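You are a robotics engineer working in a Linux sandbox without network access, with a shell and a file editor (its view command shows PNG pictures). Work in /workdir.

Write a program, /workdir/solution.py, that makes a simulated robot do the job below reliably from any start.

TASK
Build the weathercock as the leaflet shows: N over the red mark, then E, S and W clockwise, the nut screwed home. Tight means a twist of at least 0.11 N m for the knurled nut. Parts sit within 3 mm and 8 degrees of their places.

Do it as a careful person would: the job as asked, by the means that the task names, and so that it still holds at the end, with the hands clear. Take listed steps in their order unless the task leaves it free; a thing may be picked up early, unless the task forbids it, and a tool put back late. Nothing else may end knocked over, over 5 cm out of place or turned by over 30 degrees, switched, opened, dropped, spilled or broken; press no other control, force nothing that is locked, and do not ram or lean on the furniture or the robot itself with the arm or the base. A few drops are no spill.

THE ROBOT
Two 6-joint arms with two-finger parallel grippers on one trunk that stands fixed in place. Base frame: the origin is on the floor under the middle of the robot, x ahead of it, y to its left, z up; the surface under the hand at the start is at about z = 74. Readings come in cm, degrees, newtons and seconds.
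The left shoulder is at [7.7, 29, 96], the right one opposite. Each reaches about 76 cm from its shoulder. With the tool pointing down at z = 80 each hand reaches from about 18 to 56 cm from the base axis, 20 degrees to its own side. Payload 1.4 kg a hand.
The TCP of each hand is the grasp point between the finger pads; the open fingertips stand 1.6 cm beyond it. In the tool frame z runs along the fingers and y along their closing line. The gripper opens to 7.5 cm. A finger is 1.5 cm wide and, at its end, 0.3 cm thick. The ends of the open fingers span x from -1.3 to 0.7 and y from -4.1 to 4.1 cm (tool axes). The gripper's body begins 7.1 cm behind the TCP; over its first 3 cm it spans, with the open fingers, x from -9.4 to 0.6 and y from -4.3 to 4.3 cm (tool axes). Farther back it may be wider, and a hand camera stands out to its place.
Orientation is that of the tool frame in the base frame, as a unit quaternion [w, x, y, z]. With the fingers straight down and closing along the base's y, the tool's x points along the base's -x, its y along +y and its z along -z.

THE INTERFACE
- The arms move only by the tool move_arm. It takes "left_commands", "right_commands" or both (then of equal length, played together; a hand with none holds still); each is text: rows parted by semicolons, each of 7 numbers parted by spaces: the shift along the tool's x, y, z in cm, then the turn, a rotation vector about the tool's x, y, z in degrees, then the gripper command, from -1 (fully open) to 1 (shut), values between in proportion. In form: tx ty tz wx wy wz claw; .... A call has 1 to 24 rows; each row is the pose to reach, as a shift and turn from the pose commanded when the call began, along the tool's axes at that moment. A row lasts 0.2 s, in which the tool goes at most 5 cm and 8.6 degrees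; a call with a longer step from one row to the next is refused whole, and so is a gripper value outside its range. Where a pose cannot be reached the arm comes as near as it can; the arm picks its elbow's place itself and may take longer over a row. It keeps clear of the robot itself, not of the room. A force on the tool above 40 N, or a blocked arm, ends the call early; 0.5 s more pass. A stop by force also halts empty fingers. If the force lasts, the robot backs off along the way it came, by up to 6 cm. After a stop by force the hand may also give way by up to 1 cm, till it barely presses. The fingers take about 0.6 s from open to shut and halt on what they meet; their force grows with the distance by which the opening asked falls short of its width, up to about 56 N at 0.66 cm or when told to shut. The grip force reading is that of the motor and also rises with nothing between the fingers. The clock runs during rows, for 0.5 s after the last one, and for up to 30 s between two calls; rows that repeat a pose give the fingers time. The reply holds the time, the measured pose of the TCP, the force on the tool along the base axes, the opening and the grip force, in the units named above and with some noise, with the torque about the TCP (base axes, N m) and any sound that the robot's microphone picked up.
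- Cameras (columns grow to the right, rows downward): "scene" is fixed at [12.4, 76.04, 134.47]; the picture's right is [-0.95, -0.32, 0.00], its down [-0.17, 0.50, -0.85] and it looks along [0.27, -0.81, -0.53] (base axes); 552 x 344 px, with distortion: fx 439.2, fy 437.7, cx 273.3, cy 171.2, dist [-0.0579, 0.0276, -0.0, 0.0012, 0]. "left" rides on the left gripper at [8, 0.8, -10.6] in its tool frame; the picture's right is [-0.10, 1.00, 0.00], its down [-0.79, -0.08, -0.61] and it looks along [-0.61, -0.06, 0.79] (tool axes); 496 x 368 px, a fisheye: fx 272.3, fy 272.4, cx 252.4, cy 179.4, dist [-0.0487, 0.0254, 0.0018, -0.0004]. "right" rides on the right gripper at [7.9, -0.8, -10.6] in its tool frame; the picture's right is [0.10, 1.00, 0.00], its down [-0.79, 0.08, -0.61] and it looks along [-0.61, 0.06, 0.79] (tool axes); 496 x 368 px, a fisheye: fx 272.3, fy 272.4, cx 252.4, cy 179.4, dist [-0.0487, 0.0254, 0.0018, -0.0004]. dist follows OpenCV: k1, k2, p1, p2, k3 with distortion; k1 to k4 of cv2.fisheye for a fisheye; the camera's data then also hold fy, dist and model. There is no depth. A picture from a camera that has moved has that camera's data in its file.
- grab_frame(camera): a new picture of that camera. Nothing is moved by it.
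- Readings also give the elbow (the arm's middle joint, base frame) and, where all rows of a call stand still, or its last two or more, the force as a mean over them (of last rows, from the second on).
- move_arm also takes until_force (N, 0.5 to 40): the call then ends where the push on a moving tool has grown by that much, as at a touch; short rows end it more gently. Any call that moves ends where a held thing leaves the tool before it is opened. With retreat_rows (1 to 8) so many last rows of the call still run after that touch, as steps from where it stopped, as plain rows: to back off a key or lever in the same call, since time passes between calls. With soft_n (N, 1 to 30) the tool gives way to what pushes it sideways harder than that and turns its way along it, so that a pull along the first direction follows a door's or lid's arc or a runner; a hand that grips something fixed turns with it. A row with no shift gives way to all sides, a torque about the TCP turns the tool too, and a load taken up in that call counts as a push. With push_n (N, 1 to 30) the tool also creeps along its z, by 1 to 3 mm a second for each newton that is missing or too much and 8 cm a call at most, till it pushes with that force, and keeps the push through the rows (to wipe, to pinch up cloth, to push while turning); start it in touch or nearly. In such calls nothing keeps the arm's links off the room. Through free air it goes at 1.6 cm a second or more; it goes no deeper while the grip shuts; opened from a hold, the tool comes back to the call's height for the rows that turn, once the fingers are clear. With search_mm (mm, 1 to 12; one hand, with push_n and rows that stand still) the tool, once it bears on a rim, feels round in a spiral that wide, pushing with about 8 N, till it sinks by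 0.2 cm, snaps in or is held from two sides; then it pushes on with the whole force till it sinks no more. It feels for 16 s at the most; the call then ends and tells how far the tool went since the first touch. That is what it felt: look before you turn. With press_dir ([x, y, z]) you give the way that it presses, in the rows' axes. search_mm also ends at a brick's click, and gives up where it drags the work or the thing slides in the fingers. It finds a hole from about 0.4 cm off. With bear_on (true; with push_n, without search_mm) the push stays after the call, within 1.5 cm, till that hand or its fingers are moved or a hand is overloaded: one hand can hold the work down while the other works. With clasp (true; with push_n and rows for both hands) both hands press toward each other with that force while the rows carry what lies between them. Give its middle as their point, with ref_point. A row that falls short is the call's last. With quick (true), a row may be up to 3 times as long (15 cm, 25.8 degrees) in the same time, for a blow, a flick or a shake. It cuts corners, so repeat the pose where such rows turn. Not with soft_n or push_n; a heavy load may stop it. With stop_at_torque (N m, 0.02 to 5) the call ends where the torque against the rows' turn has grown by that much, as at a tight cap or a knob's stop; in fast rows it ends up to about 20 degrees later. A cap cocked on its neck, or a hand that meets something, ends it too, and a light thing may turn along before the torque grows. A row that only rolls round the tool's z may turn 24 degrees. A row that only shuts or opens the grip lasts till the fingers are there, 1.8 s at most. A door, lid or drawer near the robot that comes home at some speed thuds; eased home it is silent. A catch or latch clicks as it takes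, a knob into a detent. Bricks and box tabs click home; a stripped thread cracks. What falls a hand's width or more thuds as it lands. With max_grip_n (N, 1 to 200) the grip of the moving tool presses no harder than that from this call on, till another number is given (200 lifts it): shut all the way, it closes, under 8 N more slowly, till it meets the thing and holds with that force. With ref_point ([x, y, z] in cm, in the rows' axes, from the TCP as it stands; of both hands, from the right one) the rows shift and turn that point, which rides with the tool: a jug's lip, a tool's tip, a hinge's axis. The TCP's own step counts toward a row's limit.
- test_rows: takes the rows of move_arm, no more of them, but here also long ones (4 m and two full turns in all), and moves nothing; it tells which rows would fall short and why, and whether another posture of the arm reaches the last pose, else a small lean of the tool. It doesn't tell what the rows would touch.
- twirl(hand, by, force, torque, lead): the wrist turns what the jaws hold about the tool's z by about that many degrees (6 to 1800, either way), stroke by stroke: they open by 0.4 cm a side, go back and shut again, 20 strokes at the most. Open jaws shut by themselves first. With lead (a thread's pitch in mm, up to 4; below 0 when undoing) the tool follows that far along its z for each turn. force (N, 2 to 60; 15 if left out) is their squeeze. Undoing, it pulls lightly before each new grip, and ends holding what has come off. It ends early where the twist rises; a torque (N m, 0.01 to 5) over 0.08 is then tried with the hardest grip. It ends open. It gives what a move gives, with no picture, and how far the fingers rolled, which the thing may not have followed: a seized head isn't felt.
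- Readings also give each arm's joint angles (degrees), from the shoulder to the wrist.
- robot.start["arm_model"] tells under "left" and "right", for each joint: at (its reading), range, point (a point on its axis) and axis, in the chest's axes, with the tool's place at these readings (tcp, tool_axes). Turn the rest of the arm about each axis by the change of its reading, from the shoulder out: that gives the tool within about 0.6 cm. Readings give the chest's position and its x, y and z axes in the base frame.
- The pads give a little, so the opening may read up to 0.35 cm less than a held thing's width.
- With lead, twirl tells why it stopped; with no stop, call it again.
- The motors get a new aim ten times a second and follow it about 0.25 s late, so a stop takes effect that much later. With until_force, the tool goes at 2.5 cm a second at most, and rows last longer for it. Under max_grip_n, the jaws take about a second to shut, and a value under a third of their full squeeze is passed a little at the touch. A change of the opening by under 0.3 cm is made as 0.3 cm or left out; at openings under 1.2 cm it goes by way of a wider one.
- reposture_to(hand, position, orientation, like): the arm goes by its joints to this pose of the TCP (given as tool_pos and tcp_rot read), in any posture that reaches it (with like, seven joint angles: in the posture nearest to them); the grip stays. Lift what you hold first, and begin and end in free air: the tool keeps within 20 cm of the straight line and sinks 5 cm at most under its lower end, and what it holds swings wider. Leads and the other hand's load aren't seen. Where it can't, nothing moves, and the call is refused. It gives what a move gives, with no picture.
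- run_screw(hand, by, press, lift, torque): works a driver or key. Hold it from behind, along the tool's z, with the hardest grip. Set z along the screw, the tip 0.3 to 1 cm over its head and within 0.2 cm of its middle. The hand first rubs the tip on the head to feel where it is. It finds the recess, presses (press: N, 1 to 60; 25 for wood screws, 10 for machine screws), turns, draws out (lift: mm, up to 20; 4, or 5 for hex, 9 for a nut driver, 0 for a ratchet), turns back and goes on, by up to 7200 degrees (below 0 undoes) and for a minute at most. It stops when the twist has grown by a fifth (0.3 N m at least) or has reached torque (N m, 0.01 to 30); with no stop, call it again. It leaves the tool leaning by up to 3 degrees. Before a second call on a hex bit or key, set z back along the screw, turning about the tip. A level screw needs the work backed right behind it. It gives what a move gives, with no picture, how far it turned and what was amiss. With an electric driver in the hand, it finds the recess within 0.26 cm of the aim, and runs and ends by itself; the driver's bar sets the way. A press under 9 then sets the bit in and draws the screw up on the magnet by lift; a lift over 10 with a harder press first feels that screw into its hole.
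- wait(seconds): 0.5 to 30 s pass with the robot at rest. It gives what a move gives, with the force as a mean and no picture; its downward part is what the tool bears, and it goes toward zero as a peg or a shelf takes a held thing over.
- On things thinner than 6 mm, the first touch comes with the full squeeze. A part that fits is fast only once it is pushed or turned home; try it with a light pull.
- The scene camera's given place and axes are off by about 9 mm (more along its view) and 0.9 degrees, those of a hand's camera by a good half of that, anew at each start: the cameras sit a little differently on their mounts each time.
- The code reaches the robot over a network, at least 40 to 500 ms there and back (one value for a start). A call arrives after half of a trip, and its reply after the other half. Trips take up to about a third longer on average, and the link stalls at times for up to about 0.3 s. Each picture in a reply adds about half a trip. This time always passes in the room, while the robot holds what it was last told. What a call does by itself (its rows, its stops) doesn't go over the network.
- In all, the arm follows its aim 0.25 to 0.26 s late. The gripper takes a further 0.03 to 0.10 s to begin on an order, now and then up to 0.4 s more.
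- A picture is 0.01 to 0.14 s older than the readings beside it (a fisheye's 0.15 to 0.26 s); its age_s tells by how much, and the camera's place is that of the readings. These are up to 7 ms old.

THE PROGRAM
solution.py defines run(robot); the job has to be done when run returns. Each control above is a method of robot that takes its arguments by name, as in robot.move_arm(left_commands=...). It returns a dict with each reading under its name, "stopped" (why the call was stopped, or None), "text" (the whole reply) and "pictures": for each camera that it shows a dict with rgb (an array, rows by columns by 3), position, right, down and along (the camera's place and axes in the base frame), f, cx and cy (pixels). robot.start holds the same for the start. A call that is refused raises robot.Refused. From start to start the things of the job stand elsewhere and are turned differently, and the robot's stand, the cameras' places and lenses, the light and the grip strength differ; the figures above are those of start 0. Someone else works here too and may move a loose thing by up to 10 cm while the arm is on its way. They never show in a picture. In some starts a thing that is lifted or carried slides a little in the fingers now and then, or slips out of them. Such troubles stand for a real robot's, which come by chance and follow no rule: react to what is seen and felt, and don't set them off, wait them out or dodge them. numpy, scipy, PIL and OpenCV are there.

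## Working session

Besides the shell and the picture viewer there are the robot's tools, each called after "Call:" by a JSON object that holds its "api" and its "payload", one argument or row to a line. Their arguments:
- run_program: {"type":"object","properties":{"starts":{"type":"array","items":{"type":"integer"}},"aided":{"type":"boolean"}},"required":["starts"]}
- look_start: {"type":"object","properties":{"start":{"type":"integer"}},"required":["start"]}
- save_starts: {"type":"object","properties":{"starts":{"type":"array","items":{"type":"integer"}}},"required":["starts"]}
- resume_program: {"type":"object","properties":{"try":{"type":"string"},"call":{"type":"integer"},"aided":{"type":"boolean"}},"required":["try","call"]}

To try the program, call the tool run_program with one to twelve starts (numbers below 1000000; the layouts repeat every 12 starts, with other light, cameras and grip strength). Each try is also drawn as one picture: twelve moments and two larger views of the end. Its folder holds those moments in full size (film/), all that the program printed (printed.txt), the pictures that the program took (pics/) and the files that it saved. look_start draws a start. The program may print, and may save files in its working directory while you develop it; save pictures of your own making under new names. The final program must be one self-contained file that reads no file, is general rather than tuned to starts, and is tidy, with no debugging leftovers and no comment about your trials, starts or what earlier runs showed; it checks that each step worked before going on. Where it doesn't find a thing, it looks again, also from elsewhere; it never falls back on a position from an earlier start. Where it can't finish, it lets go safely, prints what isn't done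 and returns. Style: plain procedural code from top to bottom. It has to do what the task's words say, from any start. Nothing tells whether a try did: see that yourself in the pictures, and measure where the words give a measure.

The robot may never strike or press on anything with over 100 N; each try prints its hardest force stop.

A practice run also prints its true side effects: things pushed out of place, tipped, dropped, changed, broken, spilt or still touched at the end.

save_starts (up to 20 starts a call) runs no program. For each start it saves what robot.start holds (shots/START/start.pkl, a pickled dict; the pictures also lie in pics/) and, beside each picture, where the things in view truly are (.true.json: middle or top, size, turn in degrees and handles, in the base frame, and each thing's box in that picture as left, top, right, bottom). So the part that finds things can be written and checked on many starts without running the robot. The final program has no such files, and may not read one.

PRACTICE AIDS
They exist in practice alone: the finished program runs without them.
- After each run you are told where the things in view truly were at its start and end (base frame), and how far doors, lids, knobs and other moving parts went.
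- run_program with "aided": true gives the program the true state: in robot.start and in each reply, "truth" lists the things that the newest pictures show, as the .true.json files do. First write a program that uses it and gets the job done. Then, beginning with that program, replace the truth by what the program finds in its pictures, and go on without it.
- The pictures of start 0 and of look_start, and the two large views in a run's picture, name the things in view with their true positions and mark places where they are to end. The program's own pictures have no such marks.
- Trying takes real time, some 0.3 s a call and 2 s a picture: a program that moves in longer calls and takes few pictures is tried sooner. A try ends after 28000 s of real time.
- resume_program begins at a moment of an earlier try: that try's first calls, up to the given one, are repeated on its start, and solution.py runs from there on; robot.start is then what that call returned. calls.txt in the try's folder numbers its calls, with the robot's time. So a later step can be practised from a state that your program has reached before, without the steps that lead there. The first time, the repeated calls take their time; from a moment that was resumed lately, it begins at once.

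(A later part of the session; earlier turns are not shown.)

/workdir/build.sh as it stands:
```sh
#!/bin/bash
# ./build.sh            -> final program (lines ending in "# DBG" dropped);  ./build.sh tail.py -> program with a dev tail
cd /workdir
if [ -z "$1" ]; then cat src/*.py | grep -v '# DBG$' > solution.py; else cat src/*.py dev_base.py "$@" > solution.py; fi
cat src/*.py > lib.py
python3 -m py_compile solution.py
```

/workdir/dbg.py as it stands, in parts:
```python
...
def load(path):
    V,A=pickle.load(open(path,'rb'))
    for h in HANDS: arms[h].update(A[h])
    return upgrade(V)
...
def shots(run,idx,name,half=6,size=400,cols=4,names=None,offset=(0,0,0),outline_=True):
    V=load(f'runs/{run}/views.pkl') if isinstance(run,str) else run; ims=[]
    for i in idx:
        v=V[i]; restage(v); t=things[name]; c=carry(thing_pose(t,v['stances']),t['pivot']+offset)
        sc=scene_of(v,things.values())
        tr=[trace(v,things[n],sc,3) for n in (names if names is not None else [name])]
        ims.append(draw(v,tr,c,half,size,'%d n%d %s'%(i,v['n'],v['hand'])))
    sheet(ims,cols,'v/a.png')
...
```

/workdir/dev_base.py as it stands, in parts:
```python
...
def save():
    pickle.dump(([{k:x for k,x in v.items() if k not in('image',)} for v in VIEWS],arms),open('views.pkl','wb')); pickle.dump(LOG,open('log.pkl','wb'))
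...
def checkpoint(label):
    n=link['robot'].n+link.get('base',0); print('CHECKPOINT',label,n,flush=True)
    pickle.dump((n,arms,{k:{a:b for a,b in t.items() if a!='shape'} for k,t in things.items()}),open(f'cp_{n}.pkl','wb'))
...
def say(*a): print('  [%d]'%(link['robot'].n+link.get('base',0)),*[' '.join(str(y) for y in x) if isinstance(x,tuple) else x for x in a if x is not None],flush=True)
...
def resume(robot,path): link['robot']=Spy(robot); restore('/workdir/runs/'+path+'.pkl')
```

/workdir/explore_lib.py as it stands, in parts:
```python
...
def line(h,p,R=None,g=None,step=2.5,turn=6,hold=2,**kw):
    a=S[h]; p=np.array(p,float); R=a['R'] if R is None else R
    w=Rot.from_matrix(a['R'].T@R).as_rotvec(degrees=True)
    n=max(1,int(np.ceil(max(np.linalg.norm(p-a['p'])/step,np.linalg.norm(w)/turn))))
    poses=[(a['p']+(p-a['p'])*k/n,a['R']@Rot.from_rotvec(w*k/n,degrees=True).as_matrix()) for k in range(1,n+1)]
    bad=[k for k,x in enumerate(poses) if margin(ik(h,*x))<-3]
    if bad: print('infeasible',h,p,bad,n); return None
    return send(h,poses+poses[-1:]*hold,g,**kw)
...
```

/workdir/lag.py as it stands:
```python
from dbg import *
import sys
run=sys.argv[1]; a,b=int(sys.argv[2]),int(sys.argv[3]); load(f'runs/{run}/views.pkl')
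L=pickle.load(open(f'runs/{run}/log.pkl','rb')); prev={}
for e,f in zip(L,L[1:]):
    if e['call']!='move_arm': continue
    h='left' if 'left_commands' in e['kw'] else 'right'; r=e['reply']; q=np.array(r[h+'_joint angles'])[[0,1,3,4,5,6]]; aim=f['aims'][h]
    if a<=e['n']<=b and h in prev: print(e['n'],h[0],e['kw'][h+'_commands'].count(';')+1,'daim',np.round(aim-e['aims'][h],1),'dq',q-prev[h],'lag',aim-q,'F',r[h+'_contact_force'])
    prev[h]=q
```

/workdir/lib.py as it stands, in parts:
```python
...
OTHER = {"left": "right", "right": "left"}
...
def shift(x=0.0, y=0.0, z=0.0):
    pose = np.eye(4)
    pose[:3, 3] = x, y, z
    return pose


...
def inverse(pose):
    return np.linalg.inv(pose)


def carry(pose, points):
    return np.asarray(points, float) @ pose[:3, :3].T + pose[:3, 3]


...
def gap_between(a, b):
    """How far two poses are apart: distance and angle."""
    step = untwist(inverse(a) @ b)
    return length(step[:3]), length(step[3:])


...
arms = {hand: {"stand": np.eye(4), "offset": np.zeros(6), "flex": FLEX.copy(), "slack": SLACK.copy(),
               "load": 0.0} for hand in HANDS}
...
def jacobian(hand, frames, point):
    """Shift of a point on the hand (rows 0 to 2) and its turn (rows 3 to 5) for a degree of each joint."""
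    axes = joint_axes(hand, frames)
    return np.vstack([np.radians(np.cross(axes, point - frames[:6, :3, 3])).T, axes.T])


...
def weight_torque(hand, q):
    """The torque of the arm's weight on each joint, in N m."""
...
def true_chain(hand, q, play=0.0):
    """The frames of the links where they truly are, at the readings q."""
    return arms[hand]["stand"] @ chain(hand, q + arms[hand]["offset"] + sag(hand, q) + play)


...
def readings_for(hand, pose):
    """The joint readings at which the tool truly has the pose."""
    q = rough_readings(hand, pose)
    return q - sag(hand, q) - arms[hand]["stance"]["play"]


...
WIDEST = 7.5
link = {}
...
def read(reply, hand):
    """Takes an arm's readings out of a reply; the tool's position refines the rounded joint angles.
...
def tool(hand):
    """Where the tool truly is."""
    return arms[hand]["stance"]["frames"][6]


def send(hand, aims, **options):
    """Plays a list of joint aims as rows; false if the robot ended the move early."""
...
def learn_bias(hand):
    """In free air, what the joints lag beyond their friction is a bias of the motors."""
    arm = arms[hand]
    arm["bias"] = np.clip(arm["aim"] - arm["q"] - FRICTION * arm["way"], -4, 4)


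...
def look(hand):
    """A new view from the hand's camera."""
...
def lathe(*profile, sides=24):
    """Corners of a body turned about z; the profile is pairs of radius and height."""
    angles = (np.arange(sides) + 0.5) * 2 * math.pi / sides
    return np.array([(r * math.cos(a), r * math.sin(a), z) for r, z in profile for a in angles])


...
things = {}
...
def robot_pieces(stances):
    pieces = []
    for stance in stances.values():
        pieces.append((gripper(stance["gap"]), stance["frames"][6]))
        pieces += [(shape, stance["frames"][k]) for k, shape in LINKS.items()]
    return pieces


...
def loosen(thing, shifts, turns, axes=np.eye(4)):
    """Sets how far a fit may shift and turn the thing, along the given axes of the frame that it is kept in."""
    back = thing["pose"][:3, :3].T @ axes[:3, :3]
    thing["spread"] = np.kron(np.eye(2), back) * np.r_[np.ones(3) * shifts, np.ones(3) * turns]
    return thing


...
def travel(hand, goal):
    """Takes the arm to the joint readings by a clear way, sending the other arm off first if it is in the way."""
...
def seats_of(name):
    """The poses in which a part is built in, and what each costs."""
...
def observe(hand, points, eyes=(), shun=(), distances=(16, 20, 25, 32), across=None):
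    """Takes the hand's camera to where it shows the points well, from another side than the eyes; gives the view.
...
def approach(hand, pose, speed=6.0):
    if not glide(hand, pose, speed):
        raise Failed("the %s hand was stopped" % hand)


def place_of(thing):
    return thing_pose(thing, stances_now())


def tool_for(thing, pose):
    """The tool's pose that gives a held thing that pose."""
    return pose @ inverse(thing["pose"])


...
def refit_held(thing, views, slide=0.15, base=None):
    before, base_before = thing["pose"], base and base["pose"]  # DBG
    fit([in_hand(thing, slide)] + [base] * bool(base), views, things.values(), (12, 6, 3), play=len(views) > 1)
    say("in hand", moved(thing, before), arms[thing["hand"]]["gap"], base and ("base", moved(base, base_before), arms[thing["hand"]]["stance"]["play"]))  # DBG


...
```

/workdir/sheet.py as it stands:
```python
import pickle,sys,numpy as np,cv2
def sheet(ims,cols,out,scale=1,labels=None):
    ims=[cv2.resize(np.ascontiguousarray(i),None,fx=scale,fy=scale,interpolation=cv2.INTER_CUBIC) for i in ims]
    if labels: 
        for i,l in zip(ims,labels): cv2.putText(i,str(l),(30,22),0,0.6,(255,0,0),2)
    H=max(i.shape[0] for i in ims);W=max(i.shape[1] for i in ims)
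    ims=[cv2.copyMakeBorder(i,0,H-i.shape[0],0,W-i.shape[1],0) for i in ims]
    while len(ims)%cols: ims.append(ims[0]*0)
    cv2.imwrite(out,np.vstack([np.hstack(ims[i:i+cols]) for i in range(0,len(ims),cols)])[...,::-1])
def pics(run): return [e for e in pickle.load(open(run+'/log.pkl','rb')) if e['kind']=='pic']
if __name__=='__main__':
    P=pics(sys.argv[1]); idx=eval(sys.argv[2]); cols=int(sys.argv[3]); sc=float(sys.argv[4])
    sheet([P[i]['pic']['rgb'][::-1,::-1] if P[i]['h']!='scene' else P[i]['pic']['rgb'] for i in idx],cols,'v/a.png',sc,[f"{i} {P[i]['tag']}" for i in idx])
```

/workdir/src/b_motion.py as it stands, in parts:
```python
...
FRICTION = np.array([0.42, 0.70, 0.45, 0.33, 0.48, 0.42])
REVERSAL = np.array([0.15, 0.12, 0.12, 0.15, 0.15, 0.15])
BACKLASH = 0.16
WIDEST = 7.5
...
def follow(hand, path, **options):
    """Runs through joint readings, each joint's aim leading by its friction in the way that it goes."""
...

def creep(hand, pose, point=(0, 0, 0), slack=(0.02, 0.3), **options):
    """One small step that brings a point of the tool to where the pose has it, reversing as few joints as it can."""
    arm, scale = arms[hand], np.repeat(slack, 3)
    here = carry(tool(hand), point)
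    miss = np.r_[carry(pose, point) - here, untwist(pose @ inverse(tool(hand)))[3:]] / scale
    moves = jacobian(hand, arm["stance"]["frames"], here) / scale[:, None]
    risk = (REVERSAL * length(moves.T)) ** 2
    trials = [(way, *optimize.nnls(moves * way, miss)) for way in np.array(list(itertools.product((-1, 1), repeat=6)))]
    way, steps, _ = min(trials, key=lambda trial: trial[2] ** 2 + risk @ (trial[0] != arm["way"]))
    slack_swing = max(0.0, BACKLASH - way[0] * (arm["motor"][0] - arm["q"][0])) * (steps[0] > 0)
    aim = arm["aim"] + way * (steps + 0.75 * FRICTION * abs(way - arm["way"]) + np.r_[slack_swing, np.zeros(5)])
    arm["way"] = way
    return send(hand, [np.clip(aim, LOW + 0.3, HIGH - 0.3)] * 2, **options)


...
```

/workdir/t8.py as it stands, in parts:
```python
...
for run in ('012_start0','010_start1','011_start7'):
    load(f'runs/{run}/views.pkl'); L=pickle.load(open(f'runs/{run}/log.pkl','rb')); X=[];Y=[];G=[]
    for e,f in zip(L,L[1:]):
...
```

```bash
cd /workdir && head -12 runs/015_start0/printed.txt | cut -c1-200; python3 lag.py 015_start0 50 83 | sed 's/  */ /g' | cut -c1-170; python3 - <<'E'
from dbg import *
V=load('runs/015_start0/views.pkl'); print([(i,v['n']+107,v['hand'][0]) for i,v in enumerate(V)][-8:])
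shots(V,[-4,-3,-2,-1],'N',4,380,names=['N','hub'],offset=(-3.4,0,-1.5))
E
```

```text
N r seat t36 az88^ p1.5 c8.0 r11
  [113] in hand [ 0.02  0.01 -0.04] [ 0.   0.8 -0.9] s0.77/419 1.46 base [ 0.04 -0.03  0.1 ] [-0.1 -0.  -0.5] s0.85/364 [0.07 0.1  0.05 0.02 0.04 0.04]
  [121] in hand [-0.01 -0.03  0.01] [0.3 0.4 0.3] s0.74/420 1.46 base [0.02 0.05 0.03] [-0.  -0.  -0.1] s0.85/375 [ 0.1   0.07  0.06  0.05  0.02 -0.  ]
  [121] over [-0.24 -0.01  0.03]
  [128] in hand [-0.01  0.01  0.01] [-0.1 -0.1 -0. ] s0.74/422 1.46 base [-0.01  0.03  0.05] [-0.1 -0.   0.1] s0.83/369 [0.1  0.11 0.06 0.02 0.05 0.01]
  [128] over [-0.09 -0.04  0.17]
  [129] lower [0.21 0.16 0.59] 0.9 [-4.3, -1.2, 0.8]
  [130] lower [0.25 0.11 0.54] 0.9 [-1.1, -0.1, 2.0]
  [132] in hand [ 0.03  0.01 -0.04] [ 0.2 -0.2 -0. ] s0.77/432 1.46 base [ 0.01  0.03 -0.  ] [-0.   0.   0.2] s0.84/352 [ 0.14  0.03  0.03  0.01  0.   -0.01]
  [132] entered [ 0.27  0.15 -0.01]
  [140] in hand [-0.03 -0.01  0.03] [-0.1  0.3  0.1] s0.74/425 1.46 base [0.   0.02 0.04] [ 0.  -0.  -0.1] s0.83/367 [0.15 0.11 0.06 0.01 0.04 0.  ]
  [140] over [ 0.03 -0.08  0.2 ]
50 r 2 daim [ 0. 0. -0. 0. 0. -0.1] dq [0. 0. 0. 0. 0. 0.] lag [ 0.2 -0.97 -0.35 0.01 -0.05 -0.7 ] F [2.7, 0.2, -1.4]
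53 r 2 daim [ 0. 0. -0.2 0. -1.1 0. ] dq [ 0. 0. 0. 0. -0.2 -0.4] lag [ 0.2 -0.97 -0.53 0.01 -0.91 -0.3 ] F [-0.6, -0.9, -1.8]
54 r 2 daim [ 0. -0. -0.1 0. 0. 1.3] dq [ 0. 0. -0.4 0.4 -0.3 0.3] lag [ 0.2 -0.98 -0.27 -0.39 -0.61 0.67] F [-0.5, -0.5, -1.9]
55 r 2 daim [-1.8 0. 2.3 -2.6 -1.9 -1. ] dq [-1.1 -0.1 1.9 -2.6 -1.6 -0.1] lag [-0.46 -0.88 0.14 -0.43 -0.93 -0.26] F [2.5, 1.0, -0.7]
56 r 2 daim [ 0. -0. 0. 0. -0.4 -0.2] dq [ 0. 0. 0. -0.2 -0.4 0. ] lag [-0.46 -0.9 0.16 -0.23 -0.95 -0.45] F [3.6, 0.7, -0.2]
57 r 2 daim [ 0. -0.1 0.2 0. -0.2 -0.2] dq [-0.2 -0.1 0.3 0.1 -0.5 -0.4] lag [-0.26 -0.9 0.11 -0.33 -0.6 -0.22] F [0.9, 1.4, -1.6]
60 r 7 daim [ 0.9 2.7 -1. -0.8 1.4 -0. ] dq [ 0.3 1. -0.7 -0.4 0.4 -0.2] lag [ 0.38 0.81 -0.15 -0.7 0.39 -0.04] F [-4.0, -1.0, 1.8]
61 r 2 daim [ 0.1 0.6 0. 1. 0. -0.1] dq [ 0.1 0.2 -0.2 0. 0. -0.1] lag [ 0.38 1.22 0.05 0.25 0.39 -0.05] F [-5.4, -2.3, 1.6]
62 r 2 daim [ 0. 0.5 0. 0.5 0. -0. ] dq [ 0. 0.4 -0.4 0.3 -0.4 -0.1] lag [0.42 1.36 0.45 0.44 0.82 0.01] F [-4.0, -1.3, 3.4]
65 r 5 daim [ 0.1 -3.5 -0. 1.2 0.7 1.1] dq [ 0.3 -0.8 0. 0.6 0.9 0.9] lag [ 0.27 -1.35 0.43 1.03 0.66 0.23] F [4.7, 0.3, -1.4]
66 r 2 daim [ 0.1 -0.4 0.4 0.5 0.3 -1. ] dq [ 0.1 -0.5 0.5 0.8 0.9 -0.2] lag [ 0.23 -1.22 0.3 0.72 0.06 -0.59] F [3.7, 0.1, -1.1]
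67 r 2 daim [ 0.2 0. 0. -0.9 0. 0. ] dq [ 0.2 0. 0. 0. 0. -0.4] lag [ 0.18 -1.22 0.33 -0.19 0.06 -0.19] F [-0.5, 0.1, -2.3]
68 r 2 daim [ 0. -0.1 0. -0.4 0.1 1.2] dq [ 0. -0.1 0. -0.1 0. 0.7] lag [ 0.18 -1.19 0.33 -0.46 0.2 0.31] F [2.6, 0.5, -1.4]
69 r 2 daim [ 0. -0.1 0.1 -0.4 0.1 0. ] dq [0. 0. 0. 0. 0. 0.] lag [ 0.18 -1.26 0.46 -0.85 0.31 0.31] F [3.0, -0.4, -1.9]
70 r 2 daim [ 0. -0.1 0.1 -0.4 0.1 0. ] dq [ 0. 0. 0. -0.2 0.2 -0.1] lag [ 0.18 -1.33 0.6 -1.03 0.23 0.41] F [0.8, -0.4, -1.2]
73 r 2 daim [ 0.1 -0.4 0. -0. 0. 0.2] dq [ 0. 0. 0. -0.7 0. 0.1] lag [ 0.27 -1.68 0.6 -0.36 0.23 0.48] F [5.0, 0.8, -1.2]
74 r 2 daim [ 0. -0.5 0.6 0. 0. 0.3] dq [ 0. -1. 0.9 -0.1 0.1 0.5] lag [ 0.28 -1.17 0.28 -0.26 0.13 0.23] F [3.8, 0.7, -0.3]
75 r 2 daim [ 0. 0. 0.6 -0.8 0. 0.1] dq [ 0. 0. 0.3 -0.5 0. 0. ] lag [ 0.3 -1.17 0.6 -0.56 0.13 0.37] F [4.0, 0.2, 0.2]
76 r 2 daim [ 0. 0. 0.3 -0.3 0. 0.1] dq [ 0. -0.1 0.4 -0.2 0. 0. ] lag [ 0.32 -1.07 0.46 -0.61 0.13 0.49] F [5.1, 0.4, -1.3]
77 r 2 daim [ 0. -0. 0. -0.3 0. 0.2] dq [ 0.1 0.1 0. -0.1 0. 0. ] lag [ 0.23 -1.2 0.46 -0.78 0.13 0.67] F [2.5, -0.1, -0.5]
80 r 7 daim [-1.4 3.4 -1.4 -0.8 -2.6 -1.6] dq [-0.8 1.3 -0.3 -1.1 -1.8 -0.7] lag [-0.34 0.89 -0.59 -0.47 -0.63 -0.25] F [-5.3, -0.5, 0.8]
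81 r 2 daim [-0.1 0.7 -0.1 0.8 0. -0.2] dq [-0.1 0.3 -0.2 0. -0.6 -0.1] lag [-0.37 1.3 -0.48 0.38 -0.03 -0.31] F [-3.9, 0.3, 1.8]
[(18, 170, 'r'), (19, 171, 'l'), (20, 178, 'r'), (21, 179, 'l'), (22, 185, 'r'), (23, 186, 'l'), (24, 189, 'r'), (25, 190, 'l')]
```

View /workdir/v/a.png

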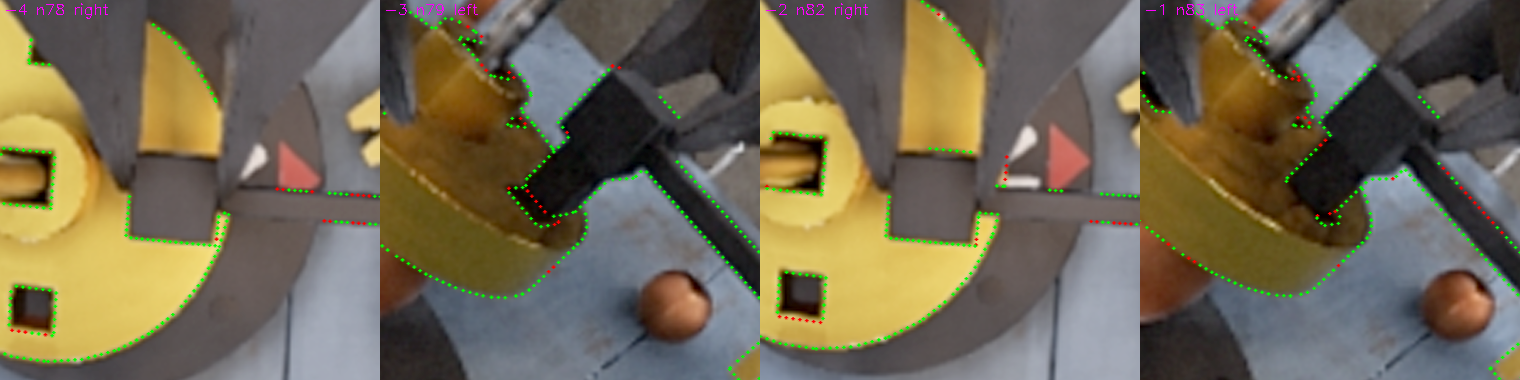

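```bash
cd /workdir && cat > d_a.py <<'E'
def run(robot):
    resume(robot,'014_start0/cp_107'); h='right'; arm=arms[h]; t=things['N']
    try:
        travel(h,readings_for(h,tool_for(t,shift(-3,0,8)@seats_of('N')[0][0])))
        a0=arm['aim'].copy(); rec=[]
        def go(offs,tag):
            send(h,[a0+o*np.array([.6,1,1,1,1,1]) for o in offs]); rec.append((tag,arm['aim']-a0,arm['motor']-a0,arm['reply']['time']))
        for o in np.r_[np.arange(0,2.01,.125),np.arange(2,-2.01,-.125),np.arange(-2,0.01,.125)]: go([o],'slow')
        for k in range(3): go([0]*5,'rest')
        for side in (1,-1):
          for amp,n in ((1.6,8),(1.6,16),(2.4,12)):
            go([side*2.0]*2,'off')
            go([amp*(1-k/n)*(-1)**k for k in range(n)]+[0],'dither %s %s'%(amp,n))
          go([side*2.0]*2,'off')
          go([1.5*(1-k/10)*(-1)**k for k in range(10) for _ in 'ab']+[0],'dither2')
        pickle.dump(rec,open('rec.pkl','wb'))
    finally: save()
E
./build.sh d_a.py
```

```text
(no output)
```

Call:
{"api": "resume_program", "payload": {
  "try": "014_start0",
  "call": 107,
  "aided": true
}}

```text
start 0: the program ran to its end; ended at 387 s after 89 calls; force stops 0; side effects: vane north is still touched; picture: runs/016_start0/film.png
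truly, at the start (base frame, cm): large copper ball middle [54.5, 34.2, 76.3], turned -177.0 degrees; compass hub middle [29.0, -3.4, 75.5], turned -35.0 degrees; north arm middle [60.9, 13.8, 74.6], turned 27.0 degrees; east arm middle [44.9, 14.4, 74.6], turned -1.0 degrees; south arm middle [34.9, 16.6, 74.6], turned -29.0 degrees; west arm middle [43.0, -3.2, 74.6], turned -67.0 degrees; small copper ball middle [47.5, -29.6, 75.6], turned 73.0 degrees; bearing ring middle [55.6, -23.0, 74.4], turned -138.0 degrees; wind arrow middle [27.9, -21.9, 75.2], turned 45.0 degrees; copper cockerel middle [64.9, -26.6, 79.1], turned -64.0 degrees; knurled nut middle [59.1, -15.2, 74.6], turned -43.0 degrees; weathercock foot middle [54.0, -4.0, 83.8], turned -90.0 degrees
truly, at the end (base frame, cm): large copper ball middle [54.0, -4.1, 78.7], turned -179.0 degrees; compass hub middle [54.0, -4.0, 82.5], turned -3.0 degrees; north arm middle [44.2, -4.0, 90.0], turned 178.0 degrees; east arm middle [44.9, 14.4, 74.6], turned -1.0 degrees; south arm middle [34.9, 16.6, 74.6], turned -29.0 degrees; west arm middle [43.0, -3.2, 74.6], turned -67.0 degrees; wind arrow middle [27.9, -21.9, 75.2], turned 45.0 degrees; copper cockerel middle [64.9, -26.6, 79.1], turned -64.0 degrees; knurled nut middle [59.1, -15.2, 74.6], turned -43.0 degrees; weathercock foot middle [54.0, -4.0, 83.8], turned -90.0 degrees; leaflet middle [81.8, -5.8, 87.3], turned -87.0 degrees
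```

```bash
cd /workdir && cat > t12.py <<'E'
from dbg import *
import sys
R=pickle.load(open(sys.argv[1]+'/rec.pkl','rb')); ims=[]
S=[r for r in R if r[0]=='slow']
for j in range(6):
    im=np.full((400,400,3),255,np.uint8); px=lambda a,q:(int(200+a*80),int(200-q*80))
    for g in range(-2,3): cv2.line(im,px(g,-3),px(g,3),(220,220,220)); cv2.line(im,px(-3,g),px(3,g),(220,220,220))
    P=[px(r[1][j],r[2][j]) for r in S]; cv2.polylines(im,[np.int32(P)],False,(0,0,255))
    for p in P: cv2.circle(im,p,2,(255,0,0),-1)
    ims.append(im)
sheet(ims,3,'v/a.png',.8)
for r in R:
    if r[0] not in('slow',): print(r[0],r[1]-r[2])
E
python3 t12.py $(ls -d runs/* | tail -1)
```

```text
rest [ 0.12  0.57  0.21 -0.11  0.18  0.43]
rest [ 0.11  0.55  0.18 -0.18  0.2   0.32]
rest [ 0.1   0.51  0.23 -0.21  0.19  0.43]
off [0.21 0.8  0.06 0.52 0.29 0.52]
dither 1.6 8 [-0.   -0.29 -0.61  0.34 -0.31  0.02]
off [ 0.22  0.75 -0.43  0.55  0.17  0.01]
dither 1.6 16 [-0.06 -0.06 -0.25  0.3  -0.31 -0.17]
off [0.27 0.9  0.03 0.7  0.3  0.23]
dither 2.4 12 [-0.16 -0.5   0.69 -0.06 -0.32 -0.18]
off [0.33 0.56 0.56 0.44 0.07 0.22]
dither2 [ 0.    0.05 -0.15  0.23 -0.33 -0.18]
off [-0.28 -1.06 -0.91 -0.67 -0.9  -0.28]
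dither 1.6 8 [ 0.05 -0.05  0.46 -0.57 -0.21  0.22]
off [-0.33 -1.19 -0.73 -0.77 -1.   -0.28]
dither 1.6 16 [-0.01 -0.25 -0.32 -0.14 -0.33 -0.19]
off [-0.66 -1.11 -1.03 -0.07 -1.   -0.88]
dither 2.4 12 [ 0.   -0.33  0.18 -0.06 -0.22  0.12]
off [-0.55 -1.23 -1.3   0.46 -0.73 -0.49]
dither2 [-0.16 -0.43  0.24 -0.18 -0.41 -0.18]
```

View /workdir/v/a.png

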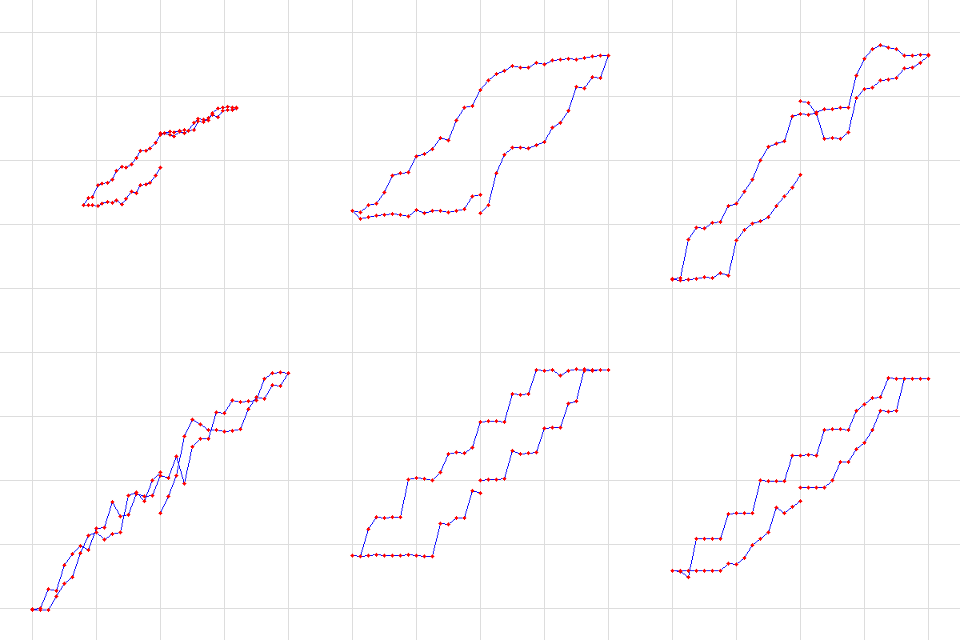

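```bash
cd /workdir && cat > d_a.py <<'E'
def feel(h,down=(0,0,-1),**kw):
    arm=arms[h]; d=np.array(down)@tool(h)[:3,:3]; claw=1-2*arm['opening']/WIDEST
    r=link['robot'].move_arm(**{h+'_commands':'0 0 0 0 0 0 %f; 0 0 0 0 0 0 %f'%(claw,claw)},press_dir=[float(x) for x in d],**kw)
    read(r,h); arm.update(aim=arm['motor']+arm['bias'],way=np.zeros(6),adrift=True)
    print({k:v for k,v in r.items() if not k.startswith(('left_','right_','chest','truth','text','pictures'))})
def run(robot):
    resume(robot,'014_start0/cp_107'); h=hand='right'; arm=arms[h]; thing=t=things['N']; base=things['hub']; name='N'
    relative=inverse(base['pose'])@seats_of('N')[0][0]; nose=np.array([0,0,-1.6]); rise=1.6
    def seat(height=0.0): return shift(0, 0, height) @ base["pose"] @ relative
    def look_again():
        refit_held(thing, [look(hand), look(OTHER[hand])], base=loosen(base, 0.04, (0.2, 0.2, 0.6)))
        return carry(place_of(thing), nose) - carry(seat(), nose)
    try:
        travel(hand, readings_for(hand, tool_for(thing, seat(rise + 2.5))))
        points = carry(seat(rise), nose + lathe((0.7, 0.1), (0.7, 0.8), (0.7, 1.5), sides=8))
        shun = [(shape, shift(0, 0, -share * (rise + 2.5)) @ pose) for shape, pose in robot_pieces({hand: arms[hand]["stance"]}) for share in (0, 0.5, 1)]
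        side = observe(OTHER[hand], points, [tool(h)[:3,3]+(0,0,10)], shun)
        say(look_again()); checkpoint('over')
        for k in range(4):
            for height in (1.6,0.9,0.4,0):
                off=np.array([(0,0),(.25,0),(0,-.25),(-.2,.2)][k])
                approach(hand, shift(*off)@tool_for(thing, seat(rise + height)), 2.0); learn_bias(hand)
                say(height,carry(place_of(thing), nose) - carry(seat(rise+height), nose),arm['way'],arm['aim']-arm['q'])
            t0=arm['reply']['time']; feel(h,push_n=8,search_mm=5); say('felt',arm['reply']['time']-t0,look_again(),gap_between(place_of(thing),seat()))
            approach(hand, shift(0,0,4)@tool(hand), 2.0); learn_bias(hand)
    finally: save()
E
./build.sh d_a.py
```

```text
(no output)
```

Call:
{"api": "resume_program", "payload": {
  "try": "014_start0",
  "call": 107,
  "aided": true
}}

```text
start 0: the program ran to its end; ended at 398 s after 39 calls; force stops 0; side effects: vane north is still touched; picture: runs/017_start0/film.png
truly, at the start (base frame, cm): large copper ball middle [54.5, 34.2, 76.3], turned -177.0 degrees; compass hub middle [29.0, -3.4, 75.5], turned -35.0 degrees; north arm middle [60.9, 13.8, 74.6], turned 27.0 degrees; east arm middle [44.9, 14.4, 74.6], turned -1.0 degrees; south arm middle [34.9, 16.6, 74.6], turned -29.0 degrees; west arm middle [43.0, -3.2, 74.6], turned -67.0 degrees; small copper ball middle [47.5, -29.6, 75.6], turned 73.0 degrees; bearing ring middle [55.6, -23.0, 74.4], turned -138.0 degrees; wind arrow middle [27.9, -21.9, 75.2], turned 45.0 degrees; copper cockerel middle [64.9, -26.6, 79.1], turned -64.0 degrees; knurled nut middle [59.1, -15.2, 74.6], turned -43.0 degrees; weathercock foot middle [54.0,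 -4.0, 83.8], turned -90.0 degrees
truly, at the end (base frame, cm): large copper ball middle [54.1, -3.9, 78.7], turned -179.0 degrees; compass hub middle [54.1, -3.9, 82.5], turned 0.0 degrees; north arm middle [47.3, -5.0, 84.8], turned 179.0 degrees; east arm middle [44.9, 14.4, 74.6], turned -1.0 degrees; south arm middle [34.9, 16.6, 74.6], turned -29.0 degrees; west arm middle [43.0, -3.2, 74.6], turned -67.0 degrees; small copper ball middle [47.5, -29.6, 75.6], turned 73.0 degrees; wind arrow middle [27.9, -21.9, 75.2], turned 45.0 degrees; copper cockerel middle [64.9, -26.6, 79.1], turned -64.0 degrees; weathercock foot middle [54.1, -3.9, 83.8], turned -90.0 degrees; leaflet middle [81.8, -5.8, 87.3], turned -87.0 degrees
 [-0.   0.2 -0.7] s0.73/321 [-0.22 -0.16  0.    0.09 -0.08 -0.14]
  [121] felt 19.19999999999999 [0.03 0.19 0.07] 0.16286804095931476 2.5505624040514747
  [123] 1.6 [ 0.23 -0.35 -2.3 ] [-1. -1. -1.  1. -1. -1.] [-1.39 -5.79 -2.62  5.63 -6.91 -0.95]
  [124] 0.9 [0.42 0.04 0.45] [-1. -1.  1.  1. -1. -1.] [-1.86 -3.63 -1.86  4.56 -6.04 -0.83]
  [125] 0.4 [ 1.02 -0.27 -0.  ] [-1.  1.  1. -1. -1.  1.] [-1.9  -2.01 -1.54  4.63 -6.33 -0.47]
  [126] 0 [ 1.07 -0.22  0.33] [-1.  1.  1.  1. -1. -1.] [-1.8  -1.63 -1.08  5.2  -5.75 -1.3 ]
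{'stopped': None, 'time': 332.4, "right joints allow a turn about the tool's z of": [10.0, -230.0], 'the right tool went since the first touch': [0.22, 0.19, -0.2]}
  [129] in hand [ 0.05  0.01 -0.06] [ 1.2  2.2 -0.4] s0.64/429 1.46 base [ 0.08 -0.06 -0.01] [-0.2  0.   1.3] s0.71/340 [ 0.21 -0.18 -0.13 -0.08 -0.13  0.03]
  [129] felt 18.599999999999966 [1.48 1.37 1.7 ] 2.390635044411243 12.57643557396313
  [131] 1.6 [ 1.11 -0.26 -1.22] [ 1. -1. -1.  1.  1.  1.] [-2.61 -5.63 -2.32  6.69 -7.75 -3.01]
  [132] 0.9 [ 1.03 -1.08 -0.58] [-1. -1.  1.  1. -1. -1.] [-3.33 -4.73 -1.21  5.68 -8.   -3.58]
  [133] 0.4 [ 1.01 -1.02 -0.22] [ 1.  1.  1.  1. -1.  1.] [-2.26 -3.   -1.05  5.49 -7.4  -2.76]
  [134] 0 [ 0.98 -0.94  0.09] [ 1.  1.  1.  1. -1. -1.] [-1.88 -2.51 -0.92  5.42 -6.62 -3.54]
{'stopped': None, 'time': 362.2, "right joints allow a turn about the tool's z of": [10.0, -230.0], 'the right tool went since the first touch': [0.09, 0.08, -0.06]}
  [137] in hand [-0.01 -0.01  0.03] [-0.3  0.7 -0.5] s0.72/422 1.46 base [-0.02 -0.07  0.04] [ 0.1 -0.3  1.5] s0.70/381 [ 0.18 -0.12 -0.15 -0.15 -0.09  0.12]
  [137] felt 17.0 [ 1.19 -0.7   1.66] 2.117892358180302 3.6868467848668067
  [139] 1.6 [-0.04 -1.73 -1.43] [ 1.  1. -1. -1. -1.  1.] [-1.25 -3.79 -3.09  0.32 -9.18 -2.86]
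  [140] 0.9 [ 0.19 -1.1  -0.83] [ 1.  1.  1. -1. -1. -1.] [-0.63 -3.65 -1.71 -0.51 -7.59 -2.66]
  [141] 0.4 [ 0.51 -0.   -0.36] [ 1.  1.  1. -1. -1.  1.] [-0.8  -3.45 -1.57  0.88 -6.39 -1.98]
  [142] 0 [0.43 0.09 0.  ] [-1.  1.  1.  1. -1. -1.] [-1.75 -3.12 -1.46  2.73 -5.8  -2.68]
{'stopped': None, 'time': 392.9, "right joints allow a turn about the tool's z of": [10.0, -230.0], 'the right tool went since the first touch': [0.15, 0.06, -0.05]}
  [145] in hand [ 0.02 -0.    0.01] [ 0.5 -0.7  0.1] s0.72/419 1.46 base [-0.01  0.03  0.01] [-0.1 -0.2 -0.1] s0.75/358 [ 0.14 -0.14 -0.12 -0.11 -0.1   0.01]
  [145] felt 17.0 [ 0.54 -0.06  1.6 ] 1.6840121775932224 1.3775021457951586
```

```bash
cd /workdir && head -14 $(ls -d runs/* | tail -1)/printed.txt | cut -c1-330
```

```text
  [114] in hand [ 0.03 -0.02 -0.06] [ 0.3  1.2 -0.6] s0.75/422 1.46 base [ 0.02 -0.01  0.19] [ 0.   0.  -0.1] s0.81/363 [-0.    0.05  0.   -0.03  0.03  0.04]
  [114] [-0.33  0.15  3.62]
CHECKPOINT over 114
  [115] 1.6 [-0.08 -0.13 -0.33] [ 1. -1.  1. -1.  1.  1.] [ 0.4  -0.98 -0.03 -0.23  0.27  0.41]
  [116] 0.9 [-0.06 -0.07  0.26] [ 1.  1.  1. -1. -1. -1.] [ 0.49  0.64  0.2  -0.89 -0.6  -0.17]
  [117] 0.4 [ 0.06  0.04 -0.04] [ 1.  1.  1. -1.  1.  1.] [ 0.46  0.35  0.68 -1.22  0.34  0.53]
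  [118] 0 [ 0.13 -0.03 -0.21] [-1.  1.  1. -1.  1. -1.] [-0.42  0.34  0.26 -0.26  0.   -0.06]
{'stopped': None, 'time': 300.2, "right joints allow a turn about the tool's z of": [0.0, -230.0], 'the right tool went since the first touch': [0.18, 0.2, -0.08]}
  [121] in hand [ 0.08 -0.01 -0.21] [-0.4 -2.1  1.3] s0.68/410 1.49 base [0.19 0.15 0.  ] [-0.   0.2 -0.7] s0.73/321 [-0.22 -0.16  0.    0.09 -0.08 -0.14]
  [121] felt 19.19999999999999 [0.03 0.19 0.07] 0.16286804095931476 2.5505624040514747
  [123] 1.6 [ 0.23 -0.35 -2.3 ] [-1. -1. -1.  1. -1. -1.] [-1.39 -5.79 -2.62  5.63 -6.91 -0.95]
  [124] 0.9 [0.42 0.04 0.45] [-1. -1.  1.  1. -1. -1.] [-1.86 -3.63 -1.86  4.56 -6.04 -0.83]
  [125] 0.4 [ 1.02 -0.27 -0.  ] [-1.  1.  1. -1. -1.  1.] [-1.9  -2.01 -1.54  4.63 -6.33 -0.47]
  [126] 0 [ 1.07 -0.22  0.33] [-1.  1.  1.  1. -1. -1.] [-1.8  -1.63 -1.08  5.2  -5.75 -1.3 ]
```

```bash
cd /workdir && python3 - <<'E'
p='src/b_motion.py'; s=open(p).read()
i=s.index('def creep(')
s=s[:i]+'''def steady_step(hand, pose, point, direction):
    """Steps of the joints that move a point of the tool by 1 cm in the direction, with every joint well under way."""
    frames, scale = true_chain(hand, readings_for(hand, pose)), np.repeat((0.05, 1.0), 3)
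    moves, wish = jacobian(hand, frames, carry(pose, point)) / scale[:, None], np.r_[direction, 0, 0, 0] / scale
    trials = [(way, *optimize.nnls(moves * way, wish - moves @ (way * LEAST_STEP)))
              for way in np.array(list(itertools.product((-1, 1), repeat=6)))]
    way, more, _ = min(trials, key=lambda trial: trial[2])
    return way * (LEAST_STEP + more)


def slide(hand, goal, rows, way=0):
    """Moves straight through the joints; a joint that has passed its goal in the given way stays."""
    start = arms[hand]["q"]
    change = np.where((goal - start) * way < 0, 0, goal - start)
    return follow(hand, [start + change * share for share in np.arange(1, rows + 1) / rows])


'''
s=s.replace('REVERSAL = np.array([0.15, 0.12, 0.12, 0.15, 0.15, 0.15])\n','LEAST_STEP = np.array([0.35, 0.5, 0.7, 0.9, 0.9, 0.9])\n')
open(p,'w').write(s)
E
cat > d_a.py <<'E'
def run(robot):
    resume(robot,'017_start0/cp_114'); hand='right'; arm=arms[hand]; thing=things['N']; rng=np.random.default_rng(0)
    nose=carry(thing['pose'],[0,0,-1.6]); seat=seats_of('N')[0][0]
    try:
        for stops,rows in (((2.4,1.5,0.7,0),1),((2.4,1.5,0.7,0),3),((3,2,1,0),2),((2.4,1.2,0),2)):
            E=[]
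            for k in range(6):
                pose=shift(*rng.uniform(-1,1,3)*(.7,.7,.3)+(-.6,0,4))@tool_for(thing,seat)
                step=steady_step(hand,pose,nose,(0,0,-1)); e=[]
                for i,left in enumerate(stops):
                    goal=readings_for(hand,pose)-left*step
                    slide(hand,goal,rows if i else 4,np.sign(step)*(i>0)); learn_bias(hand)
                    e.append(np.r_[carry(tool(hand),nose)-carry(true_chain(hand,goal,arm['stance']['play'])[6],nose),arm['q']-goal])
                E.append(e)
            E=np.array(E); print(stops,rows,'step',step); print((E[:,1:]**2).mean(0)**.5); print(E[:,-1,:3].ravel(),flush=True)
    finally: save()
E
./build.sh d_a.py
```

```text
(no output)
```

Call:
{"api": "resume_program", "payload": {
  "try": "017_start0",
  "call": 114,
  "aided": true
}}

```text
start 0: the program ran to its end; ended at 423 s after 90 calls; force stops 0; side effects: vane north is still touched; picture: runs/018_start0/film.png
truly, at the start (base frame, cm): large copper ball middle [54.5, 34.2, 76.3], turned -177.0 degrees; compass hub middle [29.0, -3.4, 75.5], turned -35.0 degrees; north arm middle [60.9, 13.8, 74.6], turned 27.0 degrees; east arm middle [44.9, 14.4, 74.6], turned -1.0 degrees; south arm middle [34.9, 16.6, 74.6], turned -29.0 degrees; west arm middle [43.0, -3.2, 74.6], turned -67.0 degrees; small copper ball middle [47.5, -29.6, 75.6], turned 73.0 degrees; bearing ring middle [55.6, -23.0, 74.4], turned -138.0 degrees; wind arrow middle [27.9, -21.9, 75.2], turned 45.0 degrees; copper cockerel middle [64.9, -26.6, 79.1], turned -64.0 degrees; knurled nut middle [59.1, -15.2, 74.6], turned -43.0 degrees; weathercock foot middle [54.0, -4.0, 83.8], turned -90.0 degrees
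truly, at the end (base frame, cm): large copper ball middle [54.0, -4.1, 78.7], turned -179.0 degrees; compass hub middle [54.0, -4.0, 82.5], turned -3.0 degrees; north arm middle [46.0, -3.6, 87.4], turned 178.0 degrees; east arm middle [44.9, 14.4, 74.6], turned -1.0 degrees; south arm middle [34.9, 16.6, 74.6], turned -29.0 degrees; west arm middle [43.0, -3.2, 74.6], turned -67.0 degrees; small copper ball middle [47.5, -29.6, 75.6], turned 73.0 degrees; wind arrow middle [27.9, -21.9, 75.2], turned 45.0 degrees; copper cockerel middle [64.9, -26.6, 79.1], turned -64.0 degrees; weathercock foot middle [54.0, -4.0, 83.8], turned -90.0 degrees; leaflet middle [81.8, -5.8, 87.3], turned -87.0 degrees
(2.4, 1.5, 0.7, 0) 1 step [-0.35  1.3   0.7  -1.61 -0.99 -0.9 ]
[[0.15 0.11 0.44 0.11 0.4  0.32 0.24 0.12 0.23]
 [0.1  0.11 0.27 0.11 0.4  0.47 0.41 0.27 0.25]
 [0.16 0.06 0.18 0.12 0.15 0.21 0.2  0.31 0.15]]
[-0.2   0.04 -0.27  0.15  0.06 -0.06  0.03  0.06  0.15 -0.02  0.08 -0.02 -0.31  0.04 -0.21 -0.08 -0.05 -0.22]
(2.4, 1.5, 0.7, 0) 3 step [-0.35  1.28  0.7  -1.6  -1.   -0.9 ]
[[0.09 0.11 0.26 0.14 0.39 0.21 0.29 0.22 0.23]
 [0.06 0.08 0.21 0.09 0.21 0.3  0.26 0.23 0.22]
 [0.09 0.09 0.13 0.15 0.17 0.28 0.37 0.16 0.11]]
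[-0.21  0.11 -0.27  0.04 -0.03 -0.1  -0.    0.12 -0.01 -0.02  0.11  0.03  0.05  0.05 -0.02  0.03 -0.04  0.11]
(3, 2, 1, 0) 2 step [-0.35  1.3   0.7  -1.64 -0.99 -0.9 ]
[[0.07 0.07 0.35 0.1  0.43 0.47 0.57 0.2  0.27]
 [0.14 0.06 0.26 0.11 0.3  0.61 0.61 0.2  0.12]
 [0.14 0.07 0.14 0.08 0.26 0.54 0.41 0.08 0.26]]
[ 0.04  0.11  0.08 -0.11 -0.02 -0.02 -0.05 -0.04 -0.07 -0.23 -0.13 -0.32  0.13 -0.01  0.02 -0.18  0.01 -0.02]
(2.4, 1.2, 0) 2 step [-0.35  1.3   0.7  -1.6  -0.98 -0.9 ]
[[0.13 0.08 0.43 0.13 0.54 0.44 0.49 0.24 0.29]
 [0.17 0.07 0.16 0.11 0.15 0.26 0.26 0.21 0.15]]
[ 0.16 -0.06  0.11 -0.15 -0.02 -0.12 -0.2   0.07 -0.14 -0.2  -0.09 -0.31 -0.16  0.05 -0.08  0.09 -0.12  0.03]
```

```bash
cd /workdir && cat > t13.py <<'E'
from dbg import *
import sys
D=[]
for run in sys.argv[1:]:
    load(f'runs/{run}/views.pkl'); L=pickle.load(open(f'runs/{run}/log.pkl','rb')); prev=None
    for e,f in zip(L,L[1:]):
        if e['call']!='move_arm' or 'right_commands' not in e['kw']: continue
        q=np.array(e['reply']['right_joint angles'])[[0,1,3,4,5,6]]
        if prev is not None: D.append((q,f['aims']['right'],q-prev,e['reply']['right_joint angles'][2]*np.ones(6)))
        prev=q
D=np.array(D); ims=[]; print(np.unique(D[:,3,0]))
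for j in range(6):
    im=np.full((330,520,3),255,np.uint8); x=D[:,1,j]; lo,hi=np.percentile(x,[2,98]); px=lambda a,l:(int(20+480*(a-lo)/(hi-lo)),int(165-l*90))
    for g in (-1,0,1): cv2.line(im,(0,px(0,g)[1]),(520,px(0,g)[1]),(220,220,220))
    for g in range(int(lo),int(hi)+1): cv2.line(im,px(g,-2),px(g,2),(235,235,235))
    for q,a,dq,_ in D[:,:,j]:
        if abs(dq)>.15: cv2.circle(im,px(a,a-q),2,(255,0,0) if dq>0 else (0,0,255),-1)
    cv2.putText(im,'j%d %.0f..%.0f'%(j,lo,hi),(4,14),0,.5,(0,0,0)); ims.append(im)
sheet(ims,3,'v/a.png')
E
python3 t13.py 018_start0
```

```text
[0.]
```

View /workdir/v/a.png

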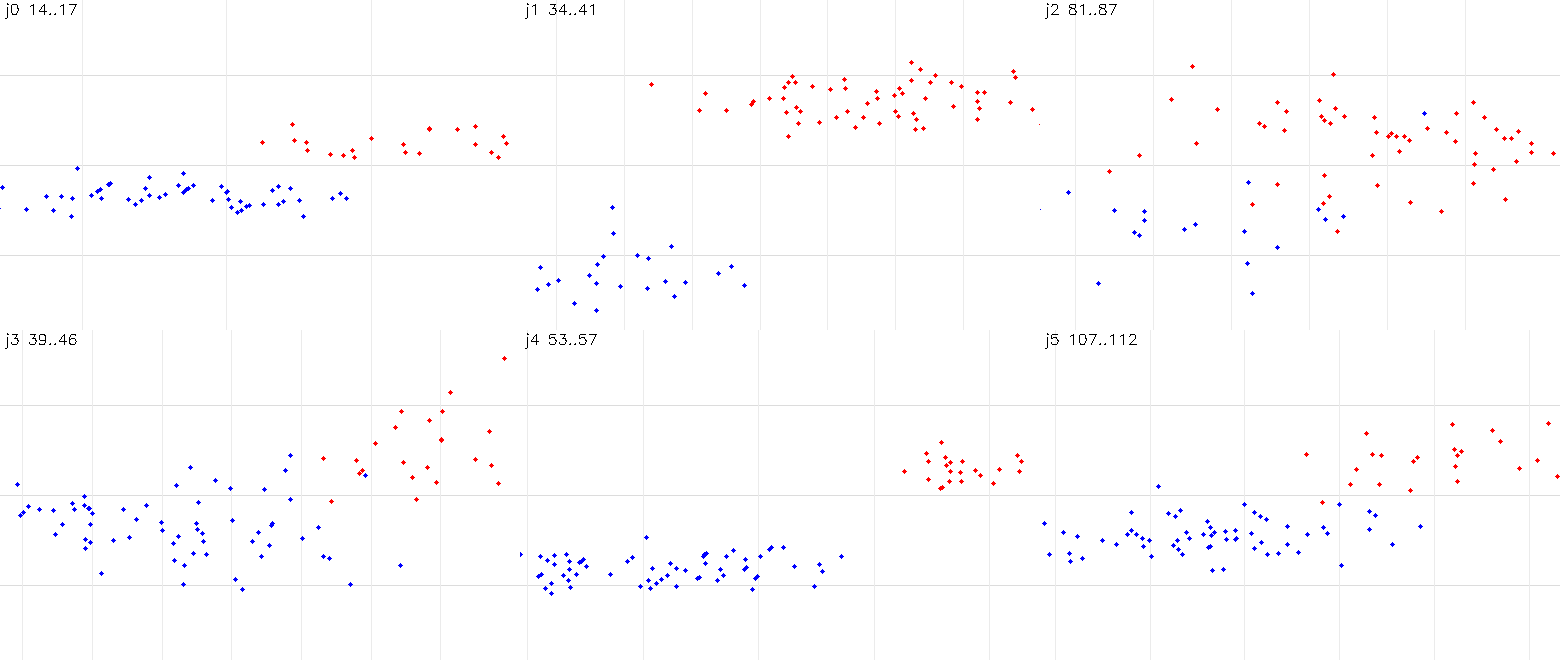

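```bash
cd /workdir && cat > t14.py <<'E'
from dbg import *
import glob
D=[]
for run in sorted(glob.glob('runs/01[01458]_*')):
    load(f'{run}/views.pkl'); L=pickle.load(open(f'{run}/log.pkl','rb')); prev={}
    for e,f in zip(L,L[1:]):
        if e['call']!='move_arm': continue
        h='left' if 'left_commands' in e['kw'] else 'right'
        q=np.array(e['reply'][h+'_joint angles'])[[0,1,3,4,5,6]]
        if h in prev and (f['call']=='grab_frame' or '018' in run): D.append((f['aims'][h]-q,q-prev[h],weight_torque(h,q)))
        prev[h]=q
D=np.array(D)
for j in range(6):
    lag,dq,tau=D[abs(D[:,1,j])>1.0,:,j].T; w=np.sign(dq); A=np.c_[w,w*abs(tau),np.ones(len(w)),tau]; k=np.ones(len(w))
    for _ in range(10): c=np.linalg.lstsq(A*k[:,None],lag*k,rcond=None)[0]; k=1/np.sqrt(1+((A@c-lag)/.2)**2)
    print(j,len(w),c.round(3),np.median(abs(A@c-lag)).round(2),np.percentile(tau,[5,95]))
E
python3 t14.py
```

```text
0 236 [0.26 0.   0.   0.  ] 0.07 [-0.  0.]
1 255 [ 0.13  0.08 -0.09 -0.01] 0.18 [ 3.98 11.38]
2 276 [-0.04  0.1  -0.07  0.  ] 0.18 [4.03 5.63]
3 310 [ 0.31  0.24  0.02 -0.02] 0.22 [-0.54  1.23]
4 254 [ 0.37  0.6  -0.03 -0.39] 0.11 [-0.38  0.35]
5 241 [ 0.34 -0.58 -0.01 -3.94] 0.16 [-0.03  0.03]
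```

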